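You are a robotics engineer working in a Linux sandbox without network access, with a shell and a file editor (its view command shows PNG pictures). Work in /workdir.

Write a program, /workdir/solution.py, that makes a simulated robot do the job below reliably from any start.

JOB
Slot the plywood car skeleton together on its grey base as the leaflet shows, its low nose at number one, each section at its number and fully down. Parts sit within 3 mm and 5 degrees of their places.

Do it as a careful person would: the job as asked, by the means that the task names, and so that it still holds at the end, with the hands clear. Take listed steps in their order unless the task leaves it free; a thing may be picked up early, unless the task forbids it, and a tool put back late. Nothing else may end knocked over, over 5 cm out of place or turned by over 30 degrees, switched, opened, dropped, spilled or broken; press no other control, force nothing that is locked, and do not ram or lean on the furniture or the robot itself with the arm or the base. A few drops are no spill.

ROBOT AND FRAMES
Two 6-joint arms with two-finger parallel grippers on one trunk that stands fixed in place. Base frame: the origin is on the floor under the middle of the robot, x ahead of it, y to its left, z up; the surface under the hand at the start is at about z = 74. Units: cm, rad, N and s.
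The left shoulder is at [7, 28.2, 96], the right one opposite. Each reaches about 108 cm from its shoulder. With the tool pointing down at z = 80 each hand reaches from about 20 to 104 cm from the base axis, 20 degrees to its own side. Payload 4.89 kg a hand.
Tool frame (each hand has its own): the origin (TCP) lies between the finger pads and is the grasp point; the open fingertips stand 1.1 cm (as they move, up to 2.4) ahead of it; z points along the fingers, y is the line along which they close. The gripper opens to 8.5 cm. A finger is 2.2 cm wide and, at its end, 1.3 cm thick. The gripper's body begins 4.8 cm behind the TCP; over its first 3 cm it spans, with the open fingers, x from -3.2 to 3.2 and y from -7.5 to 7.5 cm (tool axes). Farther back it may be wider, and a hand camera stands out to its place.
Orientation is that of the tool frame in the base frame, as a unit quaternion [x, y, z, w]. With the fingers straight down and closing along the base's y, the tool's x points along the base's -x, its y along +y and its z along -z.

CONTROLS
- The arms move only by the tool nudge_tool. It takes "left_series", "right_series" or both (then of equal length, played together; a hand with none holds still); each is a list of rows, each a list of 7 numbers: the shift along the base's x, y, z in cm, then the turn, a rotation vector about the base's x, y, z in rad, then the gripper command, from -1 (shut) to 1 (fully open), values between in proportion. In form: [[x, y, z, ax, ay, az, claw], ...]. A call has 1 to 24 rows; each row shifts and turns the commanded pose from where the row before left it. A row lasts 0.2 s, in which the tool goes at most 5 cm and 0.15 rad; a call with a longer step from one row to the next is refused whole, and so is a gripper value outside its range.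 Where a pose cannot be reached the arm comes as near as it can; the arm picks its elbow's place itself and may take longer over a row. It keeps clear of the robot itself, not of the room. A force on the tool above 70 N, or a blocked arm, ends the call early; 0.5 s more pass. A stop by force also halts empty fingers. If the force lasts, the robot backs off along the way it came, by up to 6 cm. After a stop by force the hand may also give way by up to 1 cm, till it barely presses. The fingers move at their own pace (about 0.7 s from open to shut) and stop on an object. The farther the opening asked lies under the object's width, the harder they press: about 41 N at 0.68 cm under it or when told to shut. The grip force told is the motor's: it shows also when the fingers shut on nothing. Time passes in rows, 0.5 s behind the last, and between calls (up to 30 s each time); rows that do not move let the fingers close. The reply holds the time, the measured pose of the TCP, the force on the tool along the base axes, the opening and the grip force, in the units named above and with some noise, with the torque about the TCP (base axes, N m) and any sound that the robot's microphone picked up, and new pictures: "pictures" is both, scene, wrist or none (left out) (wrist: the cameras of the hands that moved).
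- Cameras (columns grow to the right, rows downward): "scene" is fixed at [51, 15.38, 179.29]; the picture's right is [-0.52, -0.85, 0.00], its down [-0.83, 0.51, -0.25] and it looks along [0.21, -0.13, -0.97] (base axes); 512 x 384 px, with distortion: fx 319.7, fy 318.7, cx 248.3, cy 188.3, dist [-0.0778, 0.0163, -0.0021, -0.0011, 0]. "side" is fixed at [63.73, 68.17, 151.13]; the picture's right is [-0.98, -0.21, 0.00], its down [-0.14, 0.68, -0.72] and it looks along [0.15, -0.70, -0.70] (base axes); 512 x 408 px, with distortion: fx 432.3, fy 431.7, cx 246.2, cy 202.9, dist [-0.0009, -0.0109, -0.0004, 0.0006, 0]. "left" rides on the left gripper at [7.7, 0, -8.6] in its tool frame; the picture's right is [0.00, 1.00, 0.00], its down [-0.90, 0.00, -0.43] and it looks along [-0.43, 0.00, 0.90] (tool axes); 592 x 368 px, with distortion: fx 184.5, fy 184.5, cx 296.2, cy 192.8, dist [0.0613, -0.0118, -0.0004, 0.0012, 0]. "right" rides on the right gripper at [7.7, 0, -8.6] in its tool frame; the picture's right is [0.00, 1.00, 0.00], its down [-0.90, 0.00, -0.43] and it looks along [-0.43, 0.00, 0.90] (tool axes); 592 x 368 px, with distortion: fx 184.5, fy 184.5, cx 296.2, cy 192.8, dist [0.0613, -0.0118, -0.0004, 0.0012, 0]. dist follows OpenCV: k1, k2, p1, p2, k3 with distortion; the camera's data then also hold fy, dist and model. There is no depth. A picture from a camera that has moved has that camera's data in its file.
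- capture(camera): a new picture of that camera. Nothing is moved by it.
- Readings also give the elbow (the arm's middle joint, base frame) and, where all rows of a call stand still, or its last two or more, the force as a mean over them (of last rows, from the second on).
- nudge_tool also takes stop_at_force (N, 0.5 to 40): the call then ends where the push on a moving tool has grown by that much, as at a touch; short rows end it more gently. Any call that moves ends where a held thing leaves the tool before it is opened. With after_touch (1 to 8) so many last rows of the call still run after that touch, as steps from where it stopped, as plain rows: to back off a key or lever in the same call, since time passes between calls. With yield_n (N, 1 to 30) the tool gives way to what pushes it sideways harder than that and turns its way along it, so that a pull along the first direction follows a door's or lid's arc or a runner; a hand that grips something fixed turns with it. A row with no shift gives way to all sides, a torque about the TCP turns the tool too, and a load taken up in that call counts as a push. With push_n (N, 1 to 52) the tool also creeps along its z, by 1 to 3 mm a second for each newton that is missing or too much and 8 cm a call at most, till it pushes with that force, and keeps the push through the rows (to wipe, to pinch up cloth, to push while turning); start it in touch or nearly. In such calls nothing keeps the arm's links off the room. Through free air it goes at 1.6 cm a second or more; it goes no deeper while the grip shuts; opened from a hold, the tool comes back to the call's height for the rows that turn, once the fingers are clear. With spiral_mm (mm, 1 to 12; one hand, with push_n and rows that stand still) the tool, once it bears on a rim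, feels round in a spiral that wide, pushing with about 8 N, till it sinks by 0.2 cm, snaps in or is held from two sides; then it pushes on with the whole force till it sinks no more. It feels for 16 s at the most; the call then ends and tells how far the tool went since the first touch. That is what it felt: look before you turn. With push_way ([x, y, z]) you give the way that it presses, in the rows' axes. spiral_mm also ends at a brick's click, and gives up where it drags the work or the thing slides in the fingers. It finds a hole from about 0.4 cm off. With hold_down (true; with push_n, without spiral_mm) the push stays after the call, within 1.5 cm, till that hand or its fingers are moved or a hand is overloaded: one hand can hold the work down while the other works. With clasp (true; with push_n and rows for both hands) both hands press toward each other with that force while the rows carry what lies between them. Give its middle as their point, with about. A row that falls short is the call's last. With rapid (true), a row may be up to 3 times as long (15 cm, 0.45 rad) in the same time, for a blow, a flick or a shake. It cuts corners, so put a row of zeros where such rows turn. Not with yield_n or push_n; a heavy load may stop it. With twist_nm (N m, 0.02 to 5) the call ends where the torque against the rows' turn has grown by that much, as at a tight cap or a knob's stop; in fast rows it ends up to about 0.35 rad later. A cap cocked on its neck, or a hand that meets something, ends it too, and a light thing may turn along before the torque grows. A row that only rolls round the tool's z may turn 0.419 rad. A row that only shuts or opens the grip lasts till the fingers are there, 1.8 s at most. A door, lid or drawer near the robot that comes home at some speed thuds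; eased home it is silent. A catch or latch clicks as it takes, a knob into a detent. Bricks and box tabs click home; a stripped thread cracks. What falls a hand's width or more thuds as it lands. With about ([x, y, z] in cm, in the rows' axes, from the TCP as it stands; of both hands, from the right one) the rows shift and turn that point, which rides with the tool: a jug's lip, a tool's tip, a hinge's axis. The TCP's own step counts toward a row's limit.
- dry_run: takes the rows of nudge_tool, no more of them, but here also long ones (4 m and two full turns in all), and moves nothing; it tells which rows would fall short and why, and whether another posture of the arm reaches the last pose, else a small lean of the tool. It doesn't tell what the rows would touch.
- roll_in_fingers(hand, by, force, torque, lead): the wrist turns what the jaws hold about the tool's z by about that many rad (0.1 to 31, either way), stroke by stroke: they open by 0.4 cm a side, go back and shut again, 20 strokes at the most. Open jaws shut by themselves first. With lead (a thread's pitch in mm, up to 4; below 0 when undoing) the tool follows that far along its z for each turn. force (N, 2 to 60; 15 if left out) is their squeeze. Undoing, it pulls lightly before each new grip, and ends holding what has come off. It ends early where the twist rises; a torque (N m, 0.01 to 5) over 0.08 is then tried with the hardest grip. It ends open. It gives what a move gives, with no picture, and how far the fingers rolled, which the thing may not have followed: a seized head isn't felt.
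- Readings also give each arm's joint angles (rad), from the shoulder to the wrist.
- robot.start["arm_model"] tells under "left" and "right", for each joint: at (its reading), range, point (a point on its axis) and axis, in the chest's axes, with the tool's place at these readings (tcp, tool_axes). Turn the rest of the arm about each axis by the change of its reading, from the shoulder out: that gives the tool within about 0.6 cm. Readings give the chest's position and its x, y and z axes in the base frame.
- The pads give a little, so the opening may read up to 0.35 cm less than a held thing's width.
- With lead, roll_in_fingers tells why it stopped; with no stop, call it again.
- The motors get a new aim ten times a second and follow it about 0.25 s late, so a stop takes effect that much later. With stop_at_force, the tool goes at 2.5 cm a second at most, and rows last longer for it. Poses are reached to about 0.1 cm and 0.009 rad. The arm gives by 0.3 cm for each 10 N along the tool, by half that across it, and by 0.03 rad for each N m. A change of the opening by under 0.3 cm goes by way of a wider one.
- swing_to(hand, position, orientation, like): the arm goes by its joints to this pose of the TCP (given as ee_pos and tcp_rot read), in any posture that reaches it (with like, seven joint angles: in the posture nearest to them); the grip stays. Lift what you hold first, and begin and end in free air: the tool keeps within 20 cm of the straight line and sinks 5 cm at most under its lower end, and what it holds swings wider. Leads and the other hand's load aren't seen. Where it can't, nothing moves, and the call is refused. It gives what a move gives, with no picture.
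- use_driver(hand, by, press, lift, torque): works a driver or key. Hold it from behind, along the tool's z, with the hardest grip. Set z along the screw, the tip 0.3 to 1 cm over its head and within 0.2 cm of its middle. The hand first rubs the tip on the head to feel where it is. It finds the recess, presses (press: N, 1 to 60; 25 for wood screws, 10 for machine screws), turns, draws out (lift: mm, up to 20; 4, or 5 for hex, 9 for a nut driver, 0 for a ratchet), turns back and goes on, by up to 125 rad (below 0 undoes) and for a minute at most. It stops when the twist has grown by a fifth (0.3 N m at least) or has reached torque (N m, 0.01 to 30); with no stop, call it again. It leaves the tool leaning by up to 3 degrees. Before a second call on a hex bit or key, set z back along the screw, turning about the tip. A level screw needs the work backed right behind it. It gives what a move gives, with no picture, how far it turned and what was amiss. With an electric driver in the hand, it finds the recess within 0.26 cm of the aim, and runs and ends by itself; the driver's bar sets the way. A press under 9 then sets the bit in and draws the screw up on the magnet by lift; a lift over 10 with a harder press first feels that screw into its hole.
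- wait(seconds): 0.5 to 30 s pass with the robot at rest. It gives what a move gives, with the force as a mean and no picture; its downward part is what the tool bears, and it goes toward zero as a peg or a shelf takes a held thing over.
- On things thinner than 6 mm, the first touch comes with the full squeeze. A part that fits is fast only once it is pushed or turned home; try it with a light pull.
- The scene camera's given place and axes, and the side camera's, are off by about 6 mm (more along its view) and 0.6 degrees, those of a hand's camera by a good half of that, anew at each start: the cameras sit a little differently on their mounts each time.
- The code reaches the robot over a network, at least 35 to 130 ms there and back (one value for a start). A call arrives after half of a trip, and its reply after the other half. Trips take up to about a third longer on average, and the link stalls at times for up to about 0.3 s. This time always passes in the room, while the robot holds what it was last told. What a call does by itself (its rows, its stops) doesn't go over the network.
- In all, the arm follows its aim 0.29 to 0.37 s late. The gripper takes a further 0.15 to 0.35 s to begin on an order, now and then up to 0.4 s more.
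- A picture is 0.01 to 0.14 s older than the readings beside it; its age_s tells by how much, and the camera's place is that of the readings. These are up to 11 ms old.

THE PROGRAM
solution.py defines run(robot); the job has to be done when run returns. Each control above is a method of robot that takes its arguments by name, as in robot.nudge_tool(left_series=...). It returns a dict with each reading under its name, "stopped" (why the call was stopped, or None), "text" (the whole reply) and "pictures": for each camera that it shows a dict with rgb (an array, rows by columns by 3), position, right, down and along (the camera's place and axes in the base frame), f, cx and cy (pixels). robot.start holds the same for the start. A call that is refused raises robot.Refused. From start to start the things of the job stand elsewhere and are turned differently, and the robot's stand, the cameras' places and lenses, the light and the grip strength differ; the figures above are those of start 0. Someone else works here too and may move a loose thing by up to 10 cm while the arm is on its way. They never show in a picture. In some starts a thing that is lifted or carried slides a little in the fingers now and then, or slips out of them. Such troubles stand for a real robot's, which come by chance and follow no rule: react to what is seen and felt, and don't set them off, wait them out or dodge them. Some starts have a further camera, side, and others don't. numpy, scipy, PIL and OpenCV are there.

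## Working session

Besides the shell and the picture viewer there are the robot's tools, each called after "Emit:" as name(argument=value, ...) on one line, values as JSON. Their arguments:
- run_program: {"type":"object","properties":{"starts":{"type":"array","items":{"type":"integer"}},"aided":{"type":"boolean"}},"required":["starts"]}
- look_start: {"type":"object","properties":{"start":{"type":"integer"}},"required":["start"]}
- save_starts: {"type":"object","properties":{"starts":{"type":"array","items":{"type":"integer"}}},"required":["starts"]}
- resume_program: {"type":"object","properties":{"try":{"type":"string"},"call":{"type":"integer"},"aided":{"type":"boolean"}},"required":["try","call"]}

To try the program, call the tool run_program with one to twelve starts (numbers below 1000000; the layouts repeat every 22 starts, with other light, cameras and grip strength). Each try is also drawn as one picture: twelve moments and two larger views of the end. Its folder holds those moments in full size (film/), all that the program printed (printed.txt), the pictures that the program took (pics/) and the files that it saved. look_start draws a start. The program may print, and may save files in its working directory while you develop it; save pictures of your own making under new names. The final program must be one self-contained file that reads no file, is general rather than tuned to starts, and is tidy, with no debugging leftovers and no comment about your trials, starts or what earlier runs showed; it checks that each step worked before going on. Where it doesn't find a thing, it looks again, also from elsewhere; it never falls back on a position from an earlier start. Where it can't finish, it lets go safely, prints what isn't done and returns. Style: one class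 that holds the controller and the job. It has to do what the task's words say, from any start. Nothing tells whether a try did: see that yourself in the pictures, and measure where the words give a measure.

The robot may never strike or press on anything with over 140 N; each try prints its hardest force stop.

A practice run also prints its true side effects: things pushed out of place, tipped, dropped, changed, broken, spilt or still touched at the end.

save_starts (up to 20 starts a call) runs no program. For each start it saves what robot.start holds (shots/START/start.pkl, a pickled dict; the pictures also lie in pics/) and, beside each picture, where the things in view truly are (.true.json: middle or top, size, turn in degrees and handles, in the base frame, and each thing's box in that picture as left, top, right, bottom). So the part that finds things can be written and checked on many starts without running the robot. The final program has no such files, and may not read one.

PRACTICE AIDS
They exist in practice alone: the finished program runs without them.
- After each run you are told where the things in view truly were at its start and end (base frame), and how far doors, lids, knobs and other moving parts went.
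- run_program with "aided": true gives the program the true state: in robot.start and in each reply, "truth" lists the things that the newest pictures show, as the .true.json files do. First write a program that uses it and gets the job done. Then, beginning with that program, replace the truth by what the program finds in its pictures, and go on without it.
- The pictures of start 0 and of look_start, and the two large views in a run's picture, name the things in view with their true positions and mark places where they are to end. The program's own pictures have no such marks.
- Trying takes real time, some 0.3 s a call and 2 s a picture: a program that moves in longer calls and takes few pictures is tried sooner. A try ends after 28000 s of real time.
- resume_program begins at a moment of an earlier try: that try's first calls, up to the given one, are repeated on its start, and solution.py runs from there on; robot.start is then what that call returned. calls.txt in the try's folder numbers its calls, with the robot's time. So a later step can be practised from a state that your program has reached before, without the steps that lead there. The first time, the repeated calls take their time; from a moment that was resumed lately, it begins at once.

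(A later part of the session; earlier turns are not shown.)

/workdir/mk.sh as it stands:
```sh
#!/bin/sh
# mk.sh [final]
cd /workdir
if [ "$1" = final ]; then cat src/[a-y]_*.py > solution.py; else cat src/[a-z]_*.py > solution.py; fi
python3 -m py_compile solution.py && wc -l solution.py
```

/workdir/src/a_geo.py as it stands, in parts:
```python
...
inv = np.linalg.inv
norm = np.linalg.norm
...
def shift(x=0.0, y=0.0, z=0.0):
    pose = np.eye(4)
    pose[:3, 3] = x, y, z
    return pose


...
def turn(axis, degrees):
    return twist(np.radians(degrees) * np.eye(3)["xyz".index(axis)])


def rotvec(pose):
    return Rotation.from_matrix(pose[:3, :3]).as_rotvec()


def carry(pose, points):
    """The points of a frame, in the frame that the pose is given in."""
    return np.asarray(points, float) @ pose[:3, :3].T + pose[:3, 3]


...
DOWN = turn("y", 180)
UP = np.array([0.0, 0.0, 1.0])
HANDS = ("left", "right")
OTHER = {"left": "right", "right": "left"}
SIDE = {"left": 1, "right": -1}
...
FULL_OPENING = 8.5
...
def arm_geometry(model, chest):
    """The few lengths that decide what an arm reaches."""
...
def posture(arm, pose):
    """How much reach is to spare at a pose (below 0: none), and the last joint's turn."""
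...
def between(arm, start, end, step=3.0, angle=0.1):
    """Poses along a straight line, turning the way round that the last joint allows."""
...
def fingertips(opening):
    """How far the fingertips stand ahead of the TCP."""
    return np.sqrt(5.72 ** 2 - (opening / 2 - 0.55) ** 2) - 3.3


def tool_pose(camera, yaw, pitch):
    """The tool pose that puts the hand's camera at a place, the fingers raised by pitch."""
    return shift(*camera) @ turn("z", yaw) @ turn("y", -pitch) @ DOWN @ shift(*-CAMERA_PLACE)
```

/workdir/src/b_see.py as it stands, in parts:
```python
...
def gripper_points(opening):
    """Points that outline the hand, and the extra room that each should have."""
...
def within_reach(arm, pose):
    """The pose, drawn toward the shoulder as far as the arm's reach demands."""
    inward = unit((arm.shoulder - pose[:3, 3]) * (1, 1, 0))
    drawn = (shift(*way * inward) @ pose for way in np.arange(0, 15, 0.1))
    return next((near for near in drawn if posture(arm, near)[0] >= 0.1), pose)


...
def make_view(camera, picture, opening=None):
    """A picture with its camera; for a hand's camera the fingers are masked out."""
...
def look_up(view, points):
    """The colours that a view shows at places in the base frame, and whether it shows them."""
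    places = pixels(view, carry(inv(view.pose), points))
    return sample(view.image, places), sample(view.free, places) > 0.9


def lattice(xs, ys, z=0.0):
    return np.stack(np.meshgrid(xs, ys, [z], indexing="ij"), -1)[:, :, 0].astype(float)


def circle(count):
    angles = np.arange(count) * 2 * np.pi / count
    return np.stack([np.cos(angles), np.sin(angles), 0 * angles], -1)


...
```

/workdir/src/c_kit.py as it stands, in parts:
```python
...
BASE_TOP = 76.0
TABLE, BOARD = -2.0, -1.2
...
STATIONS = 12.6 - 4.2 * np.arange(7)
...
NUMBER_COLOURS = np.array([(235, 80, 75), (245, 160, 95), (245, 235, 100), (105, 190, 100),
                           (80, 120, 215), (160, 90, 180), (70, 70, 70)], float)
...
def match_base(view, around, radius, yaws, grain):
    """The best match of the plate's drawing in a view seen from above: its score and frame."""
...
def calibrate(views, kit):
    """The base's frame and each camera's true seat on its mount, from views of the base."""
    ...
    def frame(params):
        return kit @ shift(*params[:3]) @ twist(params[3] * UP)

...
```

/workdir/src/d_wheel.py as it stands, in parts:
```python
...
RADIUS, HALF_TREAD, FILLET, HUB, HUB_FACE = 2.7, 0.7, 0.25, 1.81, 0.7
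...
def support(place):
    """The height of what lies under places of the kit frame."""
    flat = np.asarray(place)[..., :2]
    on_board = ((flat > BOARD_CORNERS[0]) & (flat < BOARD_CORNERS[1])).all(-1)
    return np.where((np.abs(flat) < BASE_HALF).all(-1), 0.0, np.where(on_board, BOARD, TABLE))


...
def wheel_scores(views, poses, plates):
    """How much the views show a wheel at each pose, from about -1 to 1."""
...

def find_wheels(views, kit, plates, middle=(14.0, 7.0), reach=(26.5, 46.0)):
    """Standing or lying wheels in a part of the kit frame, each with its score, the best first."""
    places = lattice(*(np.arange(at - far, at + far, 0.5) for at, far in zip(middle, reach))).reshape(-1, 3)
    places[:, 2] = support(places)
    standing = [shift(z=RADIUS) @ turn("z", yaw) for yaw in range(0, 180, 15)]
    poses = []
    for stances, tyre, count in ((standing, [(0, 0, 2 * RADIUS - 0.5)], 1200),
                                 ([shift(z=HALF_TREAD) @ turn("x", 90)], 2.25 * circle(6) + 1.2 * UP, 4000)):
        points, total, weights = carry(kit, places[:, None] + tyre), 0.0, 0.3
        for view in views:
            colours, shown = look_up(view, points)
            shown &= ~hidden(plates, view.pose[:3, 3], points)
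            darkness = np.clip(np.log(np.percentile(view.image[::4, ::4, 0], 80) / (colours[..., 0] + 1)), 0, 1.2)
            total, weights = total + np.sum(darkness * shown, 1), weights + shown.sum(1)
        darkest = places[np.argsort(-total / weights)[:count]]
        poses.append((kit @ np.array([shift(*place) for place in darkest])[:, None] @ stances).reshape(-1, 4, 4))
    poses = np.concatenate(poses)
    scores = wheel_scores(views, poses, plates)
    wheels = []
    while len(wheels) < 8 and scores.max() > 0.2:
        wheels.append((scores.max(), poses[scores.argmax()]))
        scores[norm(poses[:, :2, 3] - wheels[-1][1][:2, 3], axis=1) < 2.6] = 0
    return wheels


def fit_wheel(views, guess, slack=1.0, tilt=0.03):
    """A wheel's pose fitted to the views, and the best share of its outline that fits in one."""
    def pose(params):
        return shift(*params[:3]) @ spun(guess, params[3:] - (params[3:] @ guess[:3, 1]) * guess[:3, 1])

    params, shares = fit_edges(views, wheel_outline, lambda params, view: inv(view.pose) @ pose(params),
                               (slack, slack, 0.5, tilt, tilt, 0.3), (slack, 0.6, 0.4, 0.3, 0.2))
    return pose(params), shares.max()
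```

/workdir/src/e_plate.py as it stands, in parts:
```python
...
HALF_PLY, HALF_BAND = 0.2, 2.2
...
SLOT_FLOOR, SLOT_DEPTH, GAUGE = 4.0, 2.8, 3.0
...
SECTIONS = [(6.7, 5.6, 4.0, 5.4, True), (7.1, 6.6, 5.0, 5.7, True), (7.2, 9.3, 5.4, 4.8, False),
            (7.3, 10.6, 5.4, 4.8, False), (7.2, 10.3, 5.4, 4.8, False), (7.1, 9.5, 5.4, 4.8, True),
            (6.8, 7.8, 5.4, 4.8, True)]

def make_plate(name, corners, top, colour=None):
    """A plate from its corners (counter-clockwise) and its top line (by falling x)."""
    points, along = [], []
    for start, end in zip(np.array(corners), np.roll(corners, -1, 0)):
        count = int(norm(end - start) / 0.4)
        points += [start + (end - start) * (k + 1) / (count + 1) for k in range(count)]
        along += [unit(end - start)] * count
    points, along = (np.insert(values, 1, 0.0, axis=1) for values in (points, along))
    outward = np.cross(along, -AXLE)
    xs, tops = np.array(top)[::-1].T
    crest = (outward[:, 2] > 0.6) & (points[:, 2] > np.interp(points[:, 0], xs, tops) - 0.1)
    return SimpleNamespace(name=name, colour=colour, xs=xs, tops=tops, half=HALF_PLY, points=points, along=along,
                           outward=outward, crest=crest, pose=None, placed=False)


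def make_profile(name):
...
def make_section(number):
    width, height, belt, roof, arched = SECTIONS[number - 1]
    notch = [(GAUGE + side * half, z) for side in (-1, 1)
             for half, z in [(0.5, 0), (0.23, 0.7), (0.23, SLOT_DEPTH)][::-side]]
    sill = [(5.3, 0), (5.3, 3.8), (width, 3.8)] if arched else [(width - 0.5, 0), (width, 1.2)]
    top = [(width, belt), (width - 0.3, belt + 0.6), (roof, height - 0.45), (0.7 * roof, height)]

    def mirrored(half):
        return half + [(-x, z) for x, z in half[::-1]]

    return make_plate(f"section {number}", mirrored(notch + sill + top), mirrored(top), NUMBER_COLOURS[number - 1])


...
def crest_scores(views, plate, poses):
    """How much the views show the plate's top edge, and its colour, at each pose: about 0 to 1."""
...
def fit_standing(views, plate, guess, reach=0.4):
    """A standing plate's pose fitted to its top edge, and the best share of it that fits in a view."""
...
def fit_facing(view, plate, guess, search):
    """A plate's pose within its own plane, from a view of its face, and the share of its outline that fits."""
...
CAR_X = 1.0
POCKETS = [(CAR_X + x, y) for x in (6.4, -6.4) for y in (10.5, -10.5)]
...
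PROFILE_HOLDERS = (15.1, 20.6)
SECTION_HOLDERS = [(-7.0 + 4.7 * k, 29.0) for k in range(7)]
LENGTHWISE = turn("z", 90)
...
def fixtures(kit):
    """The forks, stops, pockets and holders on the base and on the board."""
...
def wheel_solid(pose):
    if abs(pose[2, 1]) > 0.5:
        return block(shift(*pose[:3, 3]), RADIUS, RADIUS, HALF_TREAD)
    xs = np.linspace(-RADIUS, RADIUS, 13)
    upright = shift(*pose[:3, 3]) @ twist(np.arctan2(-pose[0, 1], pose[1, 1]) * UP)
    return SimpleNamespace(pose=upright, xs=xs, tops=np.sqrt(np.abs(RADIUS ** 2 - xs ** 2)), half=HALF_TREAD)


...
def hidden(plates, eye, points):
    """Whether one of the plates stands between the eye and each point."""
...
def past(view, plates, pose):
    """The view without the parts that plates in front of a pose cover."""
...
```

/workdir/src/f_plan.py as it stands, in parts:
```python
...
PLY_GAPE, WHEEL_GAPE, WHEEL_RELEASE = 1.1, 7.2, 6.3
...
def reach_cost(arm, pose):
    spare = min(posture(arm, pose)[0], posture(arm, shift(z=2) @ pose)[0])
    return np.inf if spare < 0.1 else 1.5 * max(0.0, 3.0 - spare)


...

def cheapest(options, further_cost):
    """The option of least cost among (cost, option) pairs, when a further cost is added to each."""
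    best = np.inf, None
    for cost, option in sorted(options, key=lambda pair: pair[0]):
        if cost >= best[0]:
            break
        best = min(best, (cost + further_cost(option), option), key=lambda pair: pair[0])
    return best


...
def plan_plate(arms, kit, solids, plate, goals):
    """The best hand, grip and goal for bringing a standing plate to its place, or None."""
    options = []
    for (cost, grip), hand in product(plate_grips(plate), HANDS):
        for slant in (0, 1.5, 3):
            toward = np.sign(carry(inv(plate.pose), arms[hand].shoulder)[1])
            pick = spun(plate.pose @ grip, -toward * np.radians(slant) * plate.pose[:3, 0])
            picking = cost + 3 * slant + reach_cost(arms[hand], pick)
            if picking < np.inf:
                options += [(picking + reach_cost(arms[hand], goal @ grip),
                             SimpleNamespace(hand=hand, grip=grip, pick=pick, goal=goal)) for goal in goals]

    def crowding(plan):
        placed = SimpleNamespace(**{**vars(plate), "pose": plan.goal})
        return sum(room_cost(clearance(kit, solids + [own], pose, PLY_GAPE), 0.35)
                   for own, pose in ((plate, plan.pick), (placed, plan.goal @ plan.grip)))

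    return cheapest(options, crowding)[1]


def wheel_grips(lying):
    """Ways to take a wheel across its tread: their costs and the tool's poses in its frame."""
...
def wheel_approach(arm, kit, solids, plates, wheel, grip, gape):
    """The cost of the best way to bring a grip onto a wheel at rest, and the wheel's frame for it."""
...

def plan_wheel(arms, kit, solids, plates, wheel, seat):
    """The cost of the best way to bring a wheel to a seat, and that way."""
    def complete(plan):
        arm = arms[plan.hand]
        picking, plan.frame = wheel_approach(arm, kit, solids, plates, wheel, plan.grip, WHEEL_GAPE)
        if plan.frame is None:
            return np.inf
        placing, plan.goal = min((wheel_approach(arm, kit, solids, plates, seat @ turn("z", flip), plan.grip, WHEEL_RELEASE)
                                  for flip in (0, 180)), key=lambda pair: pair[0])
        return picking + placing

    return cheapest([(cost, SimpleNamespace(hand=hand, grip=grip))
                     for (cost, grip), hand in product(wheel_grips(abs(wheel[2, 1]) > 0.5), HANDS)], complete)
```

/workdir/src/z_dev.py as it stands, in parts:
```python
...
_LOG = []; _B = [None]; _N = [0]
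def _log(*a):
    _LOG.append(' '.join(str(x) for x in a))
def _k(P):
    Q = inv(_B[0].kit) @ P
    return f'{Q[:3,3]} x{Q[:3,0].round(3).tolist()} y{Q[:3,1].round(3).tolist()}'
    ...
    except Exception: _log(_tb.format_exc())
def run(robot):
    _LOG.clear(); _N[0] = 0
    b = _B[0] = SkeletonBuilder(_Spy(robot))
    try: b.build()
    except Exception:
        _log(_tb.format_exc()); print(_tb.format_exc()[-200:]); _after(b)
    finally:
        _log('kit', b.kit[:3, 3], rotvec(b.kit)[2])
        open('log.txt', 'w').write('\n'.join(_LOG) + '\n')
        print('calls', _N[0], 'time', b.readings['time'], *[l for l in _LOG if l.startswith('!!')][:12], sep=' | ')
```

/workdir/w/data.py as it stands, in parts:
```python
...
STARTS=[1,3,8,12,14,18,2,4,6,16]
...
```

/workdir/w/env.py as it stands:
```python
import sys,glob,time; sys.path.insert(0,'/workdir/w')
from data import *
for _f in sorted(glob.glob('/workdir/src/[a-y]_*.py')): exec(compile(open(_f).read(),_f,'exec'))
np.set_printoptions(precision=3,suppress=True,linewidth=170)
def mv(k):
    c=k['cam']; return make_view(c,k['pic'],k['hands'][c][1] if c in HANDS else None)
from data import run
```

```bash
cd /workdir
python3 - <<'EOF'
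p='src/f_plan.py'; s=open(p).read()
s=s.replace('''def cheapest(options''','''def turn_cost(arm, start, end):
    return 0.1 * abs(posture(arm, start)[1] - posture(arm, end)[1])


def cheapest(options''')
s=s.replace('''                options += [(picking + reach_cost(arms[hand], goal @ grip),
''','''                options += [(picking + reach_cost(arms[hand], goal @ grip) + turn_cost(arms[hand], pick, goal @ grip),
''')
a=s.index('def plan_wheel')
s=s[:a]+'''def plan_seating(arm, kit, solids, plates, seat, grip):
    """The cost of the best way to seat a wheel that is held with a grip, and the wheel's frame for it."""
    return min((wheel_approach(arm, kit, solids, plates, seat @ turn("z", flip), grip, WHEEL_RELEASE)
                for flip in (0, 180)), key=lambda pair: pair[0])


def plan_wheel(arms, kit, solids, plates, wheels, seat):
    """The best wheel, hand and grip for filling a seat, or None."""
    seatings = {}

    def complete(plan):
        if plan.kind not in seatings:
            seatings[plan.kind] = plan_seating(arms[plan.hand], kit, solids, plates, seat, plan.grip)[0]
        if seatings[plan.kind] == np.inf:
            return np.inf
        others = [wheel_solid(wheel) for wheel in wheels if wheel is not plan.wheel]
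        picking, plan.frame = wheel_approach(arms[plan.hand], kit, solids + others, plates, plan.wheel, plan.grip, WHEEL_GAPE)
        return picking + seatings[plan.kind]

    options = []
    for wheel, hand in product(wheels, HANDS):
        lying = abs(wheel[2, 1]) > 0.5
        far = norm(wheel[:2, 3] - seat[:2, 3]) / 100 + max(0.0, -SIDE[hand] * wheel[1, 3]) / 50
        options += [(cost + far, SimpleNamespace(wheel=wheel, hand=hand, grip=grip, kind=(hand, lying, index)))
                    for index, (cost, grip) in enumerate(wheel_grips(lying))]
    return cheapest(options, complete)[1]
'''
open(p,'w').write(s)

p='src/d_wheel.py'; s=open(p).read()
a=s.index('def find_wheels'); b=s.index('def fit_wheel')
s=s[:a]+'''def find_wheels(views, kit, plates, middle=(14.0, 7.0), reach=(26.5, 46.0)):
    """Poses of what may be standing or lying wheels, in a part of the kit frame."""
    grid = lattice(*(np.arange(at - far, at + far, 0.5) for at, far in zip(middle, reach)))
    grid[..., 2] = support(grid)
    standing = [shift(z=RADIUS) @ turn("z", yaw) for yaw in range(0, 180, 15)]
    wheels = []
    for stances, tyre in ((standing, [(0, 0, 2 * RADIUS - 0.5)]),
                          ([shift(z=HALF_TREAD) @ turn("x", 90)], 2.25 * circle(6) + 1.2 * UP)):
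        points, total, weights = carry(kit, grid[:, :, None] + tyre), 0.0, 0.3
        for view in views:
            colours, shown = look_up(view, points)
            shown &= ~hidden(plates, view.pose[:3, 3], points)
            darkness = np.clip(np.log(np.percentile(view.image[::4, ::4, 0], 80) / (colours[..., 0] + 1)), 0, 1.5)
            total, weights = total + np.sum(darkness * shown, -1), weights + shown.sum(-1)
        darkness = total / weights
        dark = (darkness > 0.4) & (darkness > cv2.dilate(darkness, np.ones((7, 7))) - 0.15)
        places = grid[dark][np.argsort(-darkness[dark])[:2500]]
        poses = (kit @ np.reshape([shift(*place) for place in places], (-1, 1, 4, 4)) @ stances).reshape(-1, 4, 4)
        scores = wheel_scores(views, poses, plates)
        for _ in range(8):
            if scores.max(initial=0) > 0.25:
                wheels.append(poses[scores.argmax()])
                scores[norm(poses[:, :2, 3] - wheels[-1][:2, 3], axis=1) < 2.6] = 0
    return wheels


'''+s[b:]
open(p,'w').write(s)
EOF
cat > src/g_job.py <<'EOF'


# ------------------------------------------------------------------- the job

SAFE_LEVEL = 13.8
ATTEMPTS = 6
STILL = np.zeros(6)


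def base_lookouts(hand):
    """Where a hand's camera views the base from: place in the kit frame, yaw and pitch."""
    side = SIDE[hand]
    return [((-2, 26 * side, 22), -90 * side, 40), ((-3, 11 * side, 24), -90 * side, 0), ((-8, 6 * side, 22), 0, 0),
            ((-4, -5 * side, 23), 90 * side, 0), ((-22, 0, 18), 0, 40)]


RACK_LOOKOUTS = [((7, 42, 22), -90, 15), ((-6, 29, 26), 0, 10)]
WHEEL_LOOKOUTS = [((-4, 0, 23), 0, 40), ((-8, -28, 30), 0, 5), ((6, -26, 28), 0, 20), ((8, -48, 28), 90, 20)]


class SkeletonBuilder:
    """Drives both arms and builds the car. A step that goes wrong raises RuntimeError and is tried anew."""

    def __init__(self, robot):
        self.robot, self.readings = robot, robot.start
        chest = np.array(robot.start["chest position"])
        self.arms = {hand: arm_geometry(robot.start["arm_model"][hand], chest) for hand in HANDS}
        self.gapes = dict.fromkeys(HANDS, FULL_OPENING)
        self.loads = dict.fromkeys(HANDS)
        self.kit, self.mounts = shift(z=BASE_TOP), {}
        self.profiles = [make_profile("the far side profile"), make_profile("the near side profile")]
        self.sections = [make_section(number) for number in range(1, len(SECTIONS) + 1)]
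        self.loose, self.seated = [], {}

    # moving

    def pose(self, hand):
        pose = shift(*self.readings[hand + "_ee_pos"])
        pose[:3, :3] = Rotation.from_quat(self.readings[hand + "_tcp_rot"]).as_matrix()
        return pose

    def opening(self, hand):
        return self.readings[hand + "_opening"]

    def play(self, hand, steps, **guard):
        """Runs steps (a shift and a turn each) and tells whether they ended at a touch."""
        claw = 2 * self.gapes[hand] / FULL_OPENING - 1
        rows = [np.append(np.round(step, 4), claw).tolist() for step in steps]
        for first in range(0, len(rows), 24):
            self.readings = self.robot.nudge_tool(**{hand + "_series": rows[first:first + 24]}, **guard)
            stopped = self.readings["stopped"]
            if stopped and "as much as was asked" in stopped:
                return True
            if stopped:
                raise RuntimeError(stopped)
        return False

    def follow(self, hand, poses, **guard):
        poses = [self.pose(hand)] + poses
        steps = [np.append(end[:3, 3] - start[:3, 3], rotvec(end @ inv(start))) for start, end in zip(poses, poses[1:])]
        rows = [step / count for step in steps
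                for count in [int(max(norm(step[:3]) / 4.95, norm(step[3:]) / 0.148)) + 1] for _ in range(count)]
        return self.play(hand, rows + [STILL], **guard)

    def slide(self, hand, way, pace=1.0, **guard):
        """Shifts a hand without turning it."""
        count = int(norm(way) / pace) + 1
        return self.play(hand, [np.append(np.divide(way, count), np.zeros(3))] * count, **guard)

    def set_fingers(self, hand, gape):
        if gape != self.gapes[hand]:
            self.gapes[hand] = gape
            self.play(hand, [STILL])

    def raised(self, hand, pose):
        """The pose lifted until the hand and its load clear everything on the table."""
        lowest = carry(pose, gripper_points(self.gapes[hand])[0])[:, 2].min()
        if load := self.loads[hand]:
            lowest = min(lowest, carry(pose @ load.held, load.points)[:, 2].min())
        return within_reach(self.arms[hand], shift(z=max(self.kit[2, 3] + SAFE_LEVEL - lowest, 0.0)) @ pose)

    def travel(self, hand, target, gape=None):
        """Goes up, and over everything on the table to a pose at or above the target."""
        arm, start = self.arms[hand], self.pose(hand)
        step = 3.0 if self.loads[hand] else 4.5
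        top = self.raised(hand, start)
        way = [within_reach(arm, pose) for pose in between(arm, start, shift(z=top[2, 3] - start[2, 3]) @ start, step)]
        if gape not in (None, self.gapes[hand]):
            if top[2, 3] > start[2, 3] + 0.5:
                self.follow(hand, way)
            way, self.gapes[hand] = [], gape
        way += [self.raised(hand, pose) for pose in between(arm, top, self.raised(hand, target), step, 0.14)]
        self.follow(hand, way)

    def park(self, hand):
        place = shift(52, 46 * SIDE[hand], 102) @ DOWN
        if SIDE[hand] * self.pose(hand)[1, 3] < 44 or self.pose(hand)[0, 3] > 54:
            self.travel(hand, place, None if self.loads[hand] else FULL_OPENING)

    def make_room(self, hand, poses):
        """Parks the other hand unless it is well clear of the poses on its own side."""
        ends = (0, 0, 0), (0, 0, -24)
        idle = SIDE[hand] * carry(self.pose(OTHER[hand]), ends)[:, 1].max() if SIDE[hand] > 0 else None
        idle = np.max(SIDE[hand] * carry(self.pose(OTHER[hand]), ends)[:, 1])
        if min(np.min(SIDE[hand] * carry(pose, ends)[:, 1]) for pose in poses) < idle + 13:
            self.park(OTHER[hand])

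    def settle(self, hand, target, point, tolerance=0.07):
        """Brings the hand to a pose nearby, minding most where a point of the tool frame ends."""
        for _ in range(3):
            if norm(rotvec(target @ inv(self.pose(hand)))) < 0.011:
                break
            self.follow(hand, between(self.arms[hand], self.pose(hand), target, 1.0, 0.05))
        for _ in range(4):
            miss = carry(target, point) - carry(self.pose(hand), point)
            if norm(miss[:2]) < tolerance and abs(miss[2]) < 0.2 + tolerance:
                break
            self.slide(hand, miss)

    def lower(self, hand, target, point, stride=8.0, pace=0.5):
        """Goes down over a pose in stages until it is there or touches; returns the height left."""
        height = carry(self.pose(hand), point)[2] - carry(target, point)[2]
        for left in [*np.arange(2.8, height - 0.8, stride)[::-1], 0.0]:
            stage = within_reach(self.arms[hand], shift(z=left) @ target)
            if self.slide(hand, carry(stage, point) - carry(self.pose(hand), point), pace, stop_at_force=5):
                break
        return carry(self.pose(hand), point)[2] - carry(target, point)[2]

    def feel_down(self, hand, goal, height):
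        """Eases a load down to a height over its goal, giving way to what it meets; returns the height left."""
        point, way = self.loads[hand].held[:3, 3], np.zeros(3)
        for _ in range(12):
            left = carry(self.pose(hand), point)[2] - goal[2, 3] - height
            if left < 0.06:
                break
            way[2] = -min(0.3, left)
            self.play(hand, [np.append(way, np.zeros(3)), STILL, STILL])
            force = np.array(self.readings[hand + "_mean force"])
            torque = 100 * np.array(self.readings[hand + "_ft_torque"]) - np.cross(self.pose(hand)[:3, :3] @ point, force)
            tipping = torque @ goal[:3, 1]
            _log('      feel', force, torque, (inv(goal) @ self.pose(hand) @ self.loads[hand].held)[:3, 3])
            way = np.clip(0.04 * np.sign(force) * np.maximum(np.abs(force) - 0.4, 0), -0.12, 0.12)
            way += 0.1 * np.sign(tipping) * (abs(tipping) > 25) * goal[:3, 0]
            if force[2] > 10:
                break
            if abs(tipping) > 45:
                self.slide(hand, way * (1, 1, 0) + 0.3 * UP)
                way = np.zeros(3)
        return carry(self.pose(hand), point)[2] - goal[2, 3] - height

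    def grasp(self, hand, target, point, width):
        """Lowers the open fingers over a thing and shuts them on it."""
        if self.lower(hand, target, point) > 0.4:
            raise RuntimeError("the fingers met something on their way down")
        gape = self.gapes[hand]
        self.set_fingers(hand, 0.0)
        if not width * 0.9 - 0.2 < self.opening(hand) < width + 0.3:
            self.set_fingers(hand, gape)
            raise RuntimeError("the fingers did not close on it")

    def release(self, hand, gape, rise):
        self.set_fingers(hand, gape)
        self.loads[hand] = None
        self.slide(hand, rise * UP, 1.5)

    def holder(self):
        """The hand that holds something, if any."""
        for hand in HANDS:
            if self.loads[hand] and self.opening(hand) < 0.15:
                self.loads[hand] = None
        return next((hand for hand in HANDS if self.loads[hand]), None)

    # looking

    def look(self, camera):
        picture = self.robot.capture(camera=camera)["pictures"][camera]
        view = make_view(camera, picture, self.opening(camera) if camera in HANDS else None)
        view.pose = view.pose @ self.mounts.get(camera, np.eye(4))
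        return view

    def look_from(self, hand, lookouts):
        self.park(OTHER[hand])
        views = []
        for lookout in lookouts:
            self.travel(hand, self.kit @ tool_pose(*lookout), FULL_OPENING)
            views.append(self.look(hand))
        return views

    def standing(self):
        return [plate for plate in self.profiles + self.sections if plate.pose is not None]

    def solids(self, without=None):
        return (fixtures(self.kit) + [plate for plate in self.standing() if plate is not without]
                + [wheel_solid(wheel) for wheel in self.seated.values()])

    def find_base(self):
        """Finds the base, and with its help how each camera truly sits; returns the views taken."""
        for hand in HANDS:
            self.park(hand)
        views = [self.look("scene")]
        score, self.kit = match_base(views[0], shift(75, 0, BASE_TOP), 45, range(0, 360, 5), 0.6)
        if score < 0.6:
            raise RuntimeError("the base was not found")
        views += self.look_from("left", base_lookouts("left")[::-1] + RACK_LOOKOUTS)
        views += self.look_from("right", base_lookouts("right") + WHEEL_LOOKOUTS)
        rough = match_base(views[3], self.kit, 4, range(-4, 5), 0.2)[1]
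        self.kit, self.mounts, shares = calibrate(views[:6] + views[8:13], rough)
        if np.median(shares) < 0.6:
            raise RuntimeError("the base could not be measured")
        for view in views:
            view.pose = view.pose @ self.mounts[view.camera]
        return views

    def find_plate(self, plate, views, holders):
        """Looks for a plate in holders of the rack."""
        yaws = (90, -90) if plate.colour is None else (90,)
        poses = np.array([self.kit @ shift(x + dx, y + dy, BOARD) @ turn("z", yaw) for x, y in holders
                          for dx in (-0.2, 0, 0.2) for dy in np.arange(-4, 4.1, 0.5) for yaw in yaws])
        scores = crest_scores(views, plate, poses)
        plate.pose, share = fit_standing(views, plate, poses[scores.argmax()])

    def find_loose_wheels(self, views):
        plates = self.standing()
        fits = [fit_wheel([past(view, plates, pose) for view in views], pose)
                for pose in self.loose + find_wheels(views, self.kit, plates)]
        self.loose = []
        for pose, share in sorted(fits, key=lambda fit: -fit[1]):
            if share > 0.75 and all(norm(pose[:3, 3] - other[:3, 3]) > 2.5 for other in [*self.seated.values(), *self.loose]):
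                self.loose.append(pose)

    def survey(self):
        views = self.find_base()
        for profile, x in zip(self.profiles, PROFILE_HOLDERS):
            self.find_plate(profile, views[1:], [(x, 0.0)])
        for section in self.sections:
            self.find_plate(section, views[6:8], SECTION_HOLDERS)
        self.find_loose_wheels(views)

    # plates

    def plate_goals(self, plate):
        if plate.colour is None:
            return [self.kit @ shift(CAR_X + (GAUGE if plate is self.profiles[0] else -GAUGE)) @ LENGTHWISE]
        return [self.kit @ shift(CAR_X, plate.station, SLOT_FLOOR - SLOT_DEPTH) @ turn("z", yaw) for yaw in (0, 180)]

    def take_plate(self, plate):
        """Pinches a standing plate and lifts it."""
        solids = self.solids(plate) + [wheel_solid(wheel) for wheel in self.loose]
        plan = plan_plate(self.arms, self.kit, solids, plate, self.plate_goals(plate))
        if plan is None:
            raise RuntimeError("it is out of reach")
        hand, pick, tips = plan.hand, inv(plate.pose) @ plan.pick, (0, 0, fingertips(PLY_GAPE))
        self.make_room(hand, [plan.pick, plan.goal @ plan.grip])
        self.travel(hand, plan.pick, PLY_GAPE)
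        pose, share = fit_standing([self.look(hand)], plate, plate.pose)
        if share < 0.5:
            raise RuntimeError("it was not where it had been")
        self.settle(hand, self.raised(hand, pose @ pick), tips, 0.4)
        self.grasp(hand, pose @ pick, tips, 2 * HALF_PLY)
        held = inv(plan.grip)
        held[:3, 3] = (inv(self.pose(hand)) @ pose)[:3, 3] * (1, 0, 1)
        self.loads[hand] = SimpleNamespace(held=held, points=plate.points, goal=inv(self.kit) @ plan.goal)
        plate.pose = None
        self.slide(hand, 2.8 * UP, 1.0)

    def watch_plate(self, hand, plate, search):
        """Measures with the other hand's camera how a plate sits in a hand; returns the plate's pose."""
        load = self.loads[hand]
        pose, share = fit_facing(self.look(OTHER[hand]), plate, self.pose(hand) @ load.held, search)
        if share < 0.45:
            raise RuntimeError("it could not be seen in the hand")
        load.held = inv(self.pose(hand)) @ pose
        return pose

    def place_plate(self, plate):
        if not self.holder():
            self.take_plate(plate)
        hand = self.holder()
        load = self.loads[hand]
        goal = self.kit @ load.goal
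        x, y, _ = load.goal[:3, 3]
        if plate.colour is None:
            lookout, mouth = ((x - 27, 0, 20), 0, 50), 2.6
        else:
            lookout = (x, y - 28 * SIDE[hand], 20), 90 * SIDE[hand], 50
            mouth = np.interp(y - 0.55 * np.sign(y + 1), self.profiles[0].xs, self.profiles[0].tops) - load.goal[2, 3]
        self.travel(hand, goal @ inv(load.held))
        self.travel(OTHER[hand], self.kit @ tool_pose(*lookout), FULL_OPENING)
        self.watch_plate(hand, plate, 2.0)
        entry = shift(z=mouth + 0.5) @ goal
        self.settle(hand, self.raised(hand, goal @ inv(load.held)), load.held[:3, 3], 0.4)
        if self.lower(hand, entry @ inv(load.held), load.held[:3, 3]) > 0.4:
            raise RuntimeError("it met something on its way down")
        self.watch_plate(hand, plate, 0.8)
        self.settle(hand, entry @ inv(load.held), load.held[:3, 3])
        if plate.colour is None and self.feel_down(hand, goal, 1.6) > 0.2:
            raise RuntimeError("it did not pass the stops")
        for _ in range(3):
            left = self.lower(hand, goal @ inv(load.held), load.held[:3, 3], 3.0, 0.4)
            if left < 0.2 or self.feel_down(hand, goal, max(left - 1.0, 0.0)) > 0.3:
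                break
        if self.watch_plate(hand, plate, 0.8)[2, 3] > goal[2, 3] + 0.25:
            raise RuntimeError("it did not go down")
        self.release(hand, PLY_GAPE, 3.0)
        plate.pose, plate.placed = goal, True

    # wheels

    def sight_wheel(self, hand, wheel, slack):
        pose, share = fit_wheel([past(self.look(hand), self.standing(), wheel)], wheel, slack)
        if share < 0.6:
            raise RuntimeError("the wheel was not where it had been")
        return pose

    def take_wheel(self, seat):
        plan = plan_wheel(self.arms, self.kit, self.solids(), self.standing(), self.loose, seat)
        if plan is None:
            raise RuntimeError("no wheel is within reach")
        hand, grip, hub = plan.hand, plan.grip, inv(plan.grip)[:3, 3]
        self.make_room(hand, [plan.frame @ grip, seat @ grip])
        self.travel(hand, plan.frame @ grip, WHEEL_GAPE)
        wheel = self.sight_wheel(hand, plan.frame, 1.0)
        self.settle(hand, self.raised(hand, wheel @ grip), hub, 0.6)
        if self.slide(hand, carry(shift(z=5) @ wheel @ grip, hub) - carry(self.pose(hand), hub), 0.5, stop_at_force=5):
            raise RuntimeError("the fingers met something on their way down")
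        wheel = self.sight_wheel(hand, wheel, 0.6)
        self.settle(hand, shift(z=5) @ wheel @ grip, hub, 0.25)
        self.grasp(hand, wheel @ grip, hub, 2 * RADIUS)
        self.loads[hand] = SimpleNamespace(held=inv(grip), points=RADIUS * circle(12)[:, [0, 2, 1]])
        self.loose = [other for other in self.loose if other is not plan.wheel]

    def watch_wheel(self, hand):
        """Measures with its own camera how a wheel sits in a hand."""
        wheel = self.pose(hand) @ self.loads[hand].held
        wheel, share = fit_wheel([past(self.look(hand), self.standing(), wheel)], wheel, 0.8, 0.15)
        if share > 0.7:
            self.loads[hand].held = inv(self.pose(hand)) @ wheel

    def place_wheel(self, pocket):
        seat = self.kit @ shift(*pocket, RADIUS) @ LENGTHWISE
        if not self.holder():
            self.take_wheel(seat)
        hand = self.holder()
        load = self.loads[hand]
        solids = self.solids() + [wheel_solid(wheel) for wheel in self.loose]
        goal = plan_seating(self.arms[hand], self.kit, solids, self.standing(), seat, inv(load.held))[1]
        if goal is None:
            raise RuntimeError("the wheel cannot be seated as it is held")
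        self.travel(hand, goal @ inv(load.held))
        self.watch_wheel(hand)
        self.settle(hand, self.raised(hand, goal @ inv(load.held)), load.held[:3, 3], 0.3)
        if self.lower(hand, shift(z=1.2) @ goal @ inv(load.held), load.held[:3, 3], 12.0) > 0.4:
            raise RuntimeError("the wheel met something on its way down")
        self.watch_wheel(hand)
        self.settle(hand, shift(z=1.2) @ goal @ inv(load.held), load.held[:3, 3], 0.1)
        if self.feel_down(hand, goal, 0.0) > 0.25:
            raise RuntimeError("the wheel did not go down")
        self.release(hand, WHEEL_RELEASE, 4.0)
        self.seated[pocket] = self.sight_wheel(hand, goal, 0.6)

    # the whole

    def attempt(self, step, part):
        for _ in range(ATTEMPTS):
            try:
                step(part)
                return True
            except RuntimeError:
                hand = self.holder()
                for each in HANDS:
                    self.travel(each, self.pose(each))
                if not hand and step == self.place_wheel:
                    self.find_loose_wheels(self.look_from("right", WHEEL_LOOKOUTS) + self.look_from("left", RACK_LOOKOUTS[1:]))
                elif not hand and part.pose is None:
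                    _fallen(self, part)
                    return False
        return False

    def build(self):
        self.survey()
        if not all(self.attempt(self.place_plate, profile) for profile in self.profiles):
            return
        if len(self.loose) < len(POCKETS):
            self.find_loose_wheels(self.look_from("right", WHEEL_LOOKOUTS))
        for pocket in POCKETS:
            self.attempt(self.place_wheel, pocket)
        for section in self.sections:
            self.attempt(self.place_plate, section)
        for hand in HANDS:
            self.park(hand)


def run(robot):
    SkeletonBuilder(robot).build()
EOF
python3 - <<'EOF'
p='/workdir/src/g_job.py'; s=open(p).read()
s=s.replace('''        idle = SIDE[hand] * carry(self.pose(OTHER[hand]), ends)[:, 1].max() if SIDE[hand] > 0 else None
''','')
open(p,'w').write(s)
p='/workdir/src/e_plate.py'; s=open(p).read()
s=s.replace('def make_plate(name, corners, top, colour=None):','def make_plate(name, corners, top, colour=None, station=None):')
s=s.replace('''    return SimpleNamespace(name=name, colour=colour, xs=xs, tops=tops, half=HALF_PLY, points=points, along=along,
                           outward=outward, crest=crest, pose=None, placed=False)''','''    return SimpleNamespace(name=name, colour=colour, station=station, xs=xs, tops=tops, half=HALF_PLY, points=points,
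                           along=along, outward=outward, crest=crest, pose=None, placed=False)''')
s=s.replace('''mirrored(top), NUMBER_COLOURS[number - 1])''','''mirrored(top),
                      NUMBER_COLOURS[number - 1], STATIONS[number - 1])''')
open(p,'w').write(s)
p='/workdir/src/z_dev.py'; s=open(p).read()
s=s.replace("def run(robot):","""def _fallen(b, part):
    _log('FALLEN', part.name)
    for h in HANDS: b.park(h)
    b.look('scene')
    for h in HANDS:
        s = SIDE[h]
        b.look_from(h, [((-20, 8 * s, 24), 0, 30), ((-6, 12 * s, 30), 0, 10), ((6, 36 * s, 28), -90 * s, 20)] + ([((-12, 30, 28), 0, 15)] if s > 0 else []))
    _log('TRUTH', _json.dumps(getattr(b.robot, 'truth', None)))
def run(robot):""")
s=s.replace("        _log('kit', b.kit[:3, 3], rotvec(b.kit)[2])","""        _log('kit', b.kit[:3, 3], rotvec(b.kit)[2])
        import pickle; pickle.dump(dict(kit=b.kit, mounts=b.mounts, arms=b.arms, plates=b.profiles + b.sections, seated=b.seated, loose=b.loose), open('state.pkl', 'wb'))""")
s=s.replace("*[l for l in _LOG if l.startswith('!!')][:12]","*[l[:110] for l in _LOG if l.startswith(('!! place', 'FALLEN'))][:12]")
s=s.replace('''    _LOG.append(' '.join(str(x) for x in a))''','''    _LOG.append(' '.join(str(x) for x in a))
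    with open('log.txt', 'a') as f: f.write(_LOG[-1] + '\\n')''')
open(p,'w').write(s)
EOF
./mk.sh; cd w; cat > t_wheel2.py <<'EOF'
from env import *
cal=pickle.load(open('cal.pkl','rb'))
for s in STARTS:
    M,T,B=run(s); K,mo=cal[s]
    V=[mv(k) for k in M]
    for v in V: v.pose=v.pose@mo[v.camera]
    b=SkeletonBuilder.__new__(SkeletonBuilder); b.kit=K; b.loose=[]; b.seated={}
    b.profiles=[make_profile('a'),make_profile('b')]; b.sections=[make_section(n) for n in range(1,8)]
    for p,x in zip(b.profiles,PROFILE_HOLDERS): p.pose=K@shift(x,0,BOARD)@LENGTHWISE
    for n,h in zip((7,1,6,2,4,5,3),SECTION_HOLDERS): b.sections[n-1].pose=K@shift(*h,BOARD)@LENGTHWISE
    for S in ([v for v,k in zip(V,M) if k['label'] in ('park','cal','survey','rack') and k['cam']!='side'],[v for v,k in zip(V,M) if k['label']=='survey']+[[v for v,k in zip(V,M) if k['label']=='cal'][-1]]):
        b.loose=[]; t=time.time(); b.find_loose_wheels(S)
        print(s,len(S),round(time.time()-t,1),[round(min(norm(P[:3,3]-w['centre']) for w in T if 'wheel' in w['name']),2) for P in b.loose])
EOF
python3 t_wheel2.py
```

```text
1280 solution.py
1 18 8.6 [np.float64(0.05), np.float64(0.06), np.float64(0.05), np.float64(0.05)]
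1 4 1.6 [np.float64(0.06), np.float64(0.07), np.float64(0.03), np.float64(0.07)]
3 18 5.6 [np.float64(0.06), np.float64(0.07), np.float64(0.07), np.float64(0.12)]
3 4 1.2 [np.float64(0.07), np.float64(0.05), np.float64(0.07), np.float64(0.51)]
8 18 8.4 [np.float64(0.09), np.float64(0.06), np.float64(0.17)]
8 4 2.0 [np.float64(0.1), np.float64(0.08), np.float64(0.15)]
12 18 8.2 [np.float64(0.06), np.float64(0.03), np.float64(0.07), np.float64(0.04)]
12 4 1.8 [np.float64(0.06), np.float64(0.08), np.float64(0.05), np.float64(0.03), np.float64(33.62)]
14 18 6.5 [np.float64(0.02), np.float64(0.13), np.float64(0.07), np.float64(0.1)]
14 4 1.7 [np.float64(0.04), np.float64(0.11), np.float64(0.13)]
18 18 5.6 [np.float64(0.08), np.float64(0.11), np.float64(0.06)]
18 4 1.4 [np.float64(0.07), np.float64(0.11), np.float64(0.06)]
2 18 8.3 [np.float64(0.07), np.float64(0.05), np.float64(0.02), np.float64(0.08)]
2 4 2.0 [np.float64(0.1), np.float64(0.02), np.float64(0.03)]
4 18 6.6 [np.float64(0.08), np.float64(0.07), np.float64(0.08), np.float64(0.11)]
4 4 1.8 [np.float64(0.08), np.float64(0.11), np.float64(0.09)]
6 18 7.3 [np.float64(0.13), np.float64(0.07), np.float64(0.08), np.float64(0.1)]
6 4 1.9 [np.float64(0.06), np.float64(0.03), np.float64(0.08), np.float64(0.11)]
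16 18 6.6 [np.float64(0.08), np.float64(0.05), np.float64(0.07), np.float64(0.04)]
16 4 1.6 [np.float64(0.09), np.float64(0.07), np.float64(0.07), np.float64(0.1)]
```

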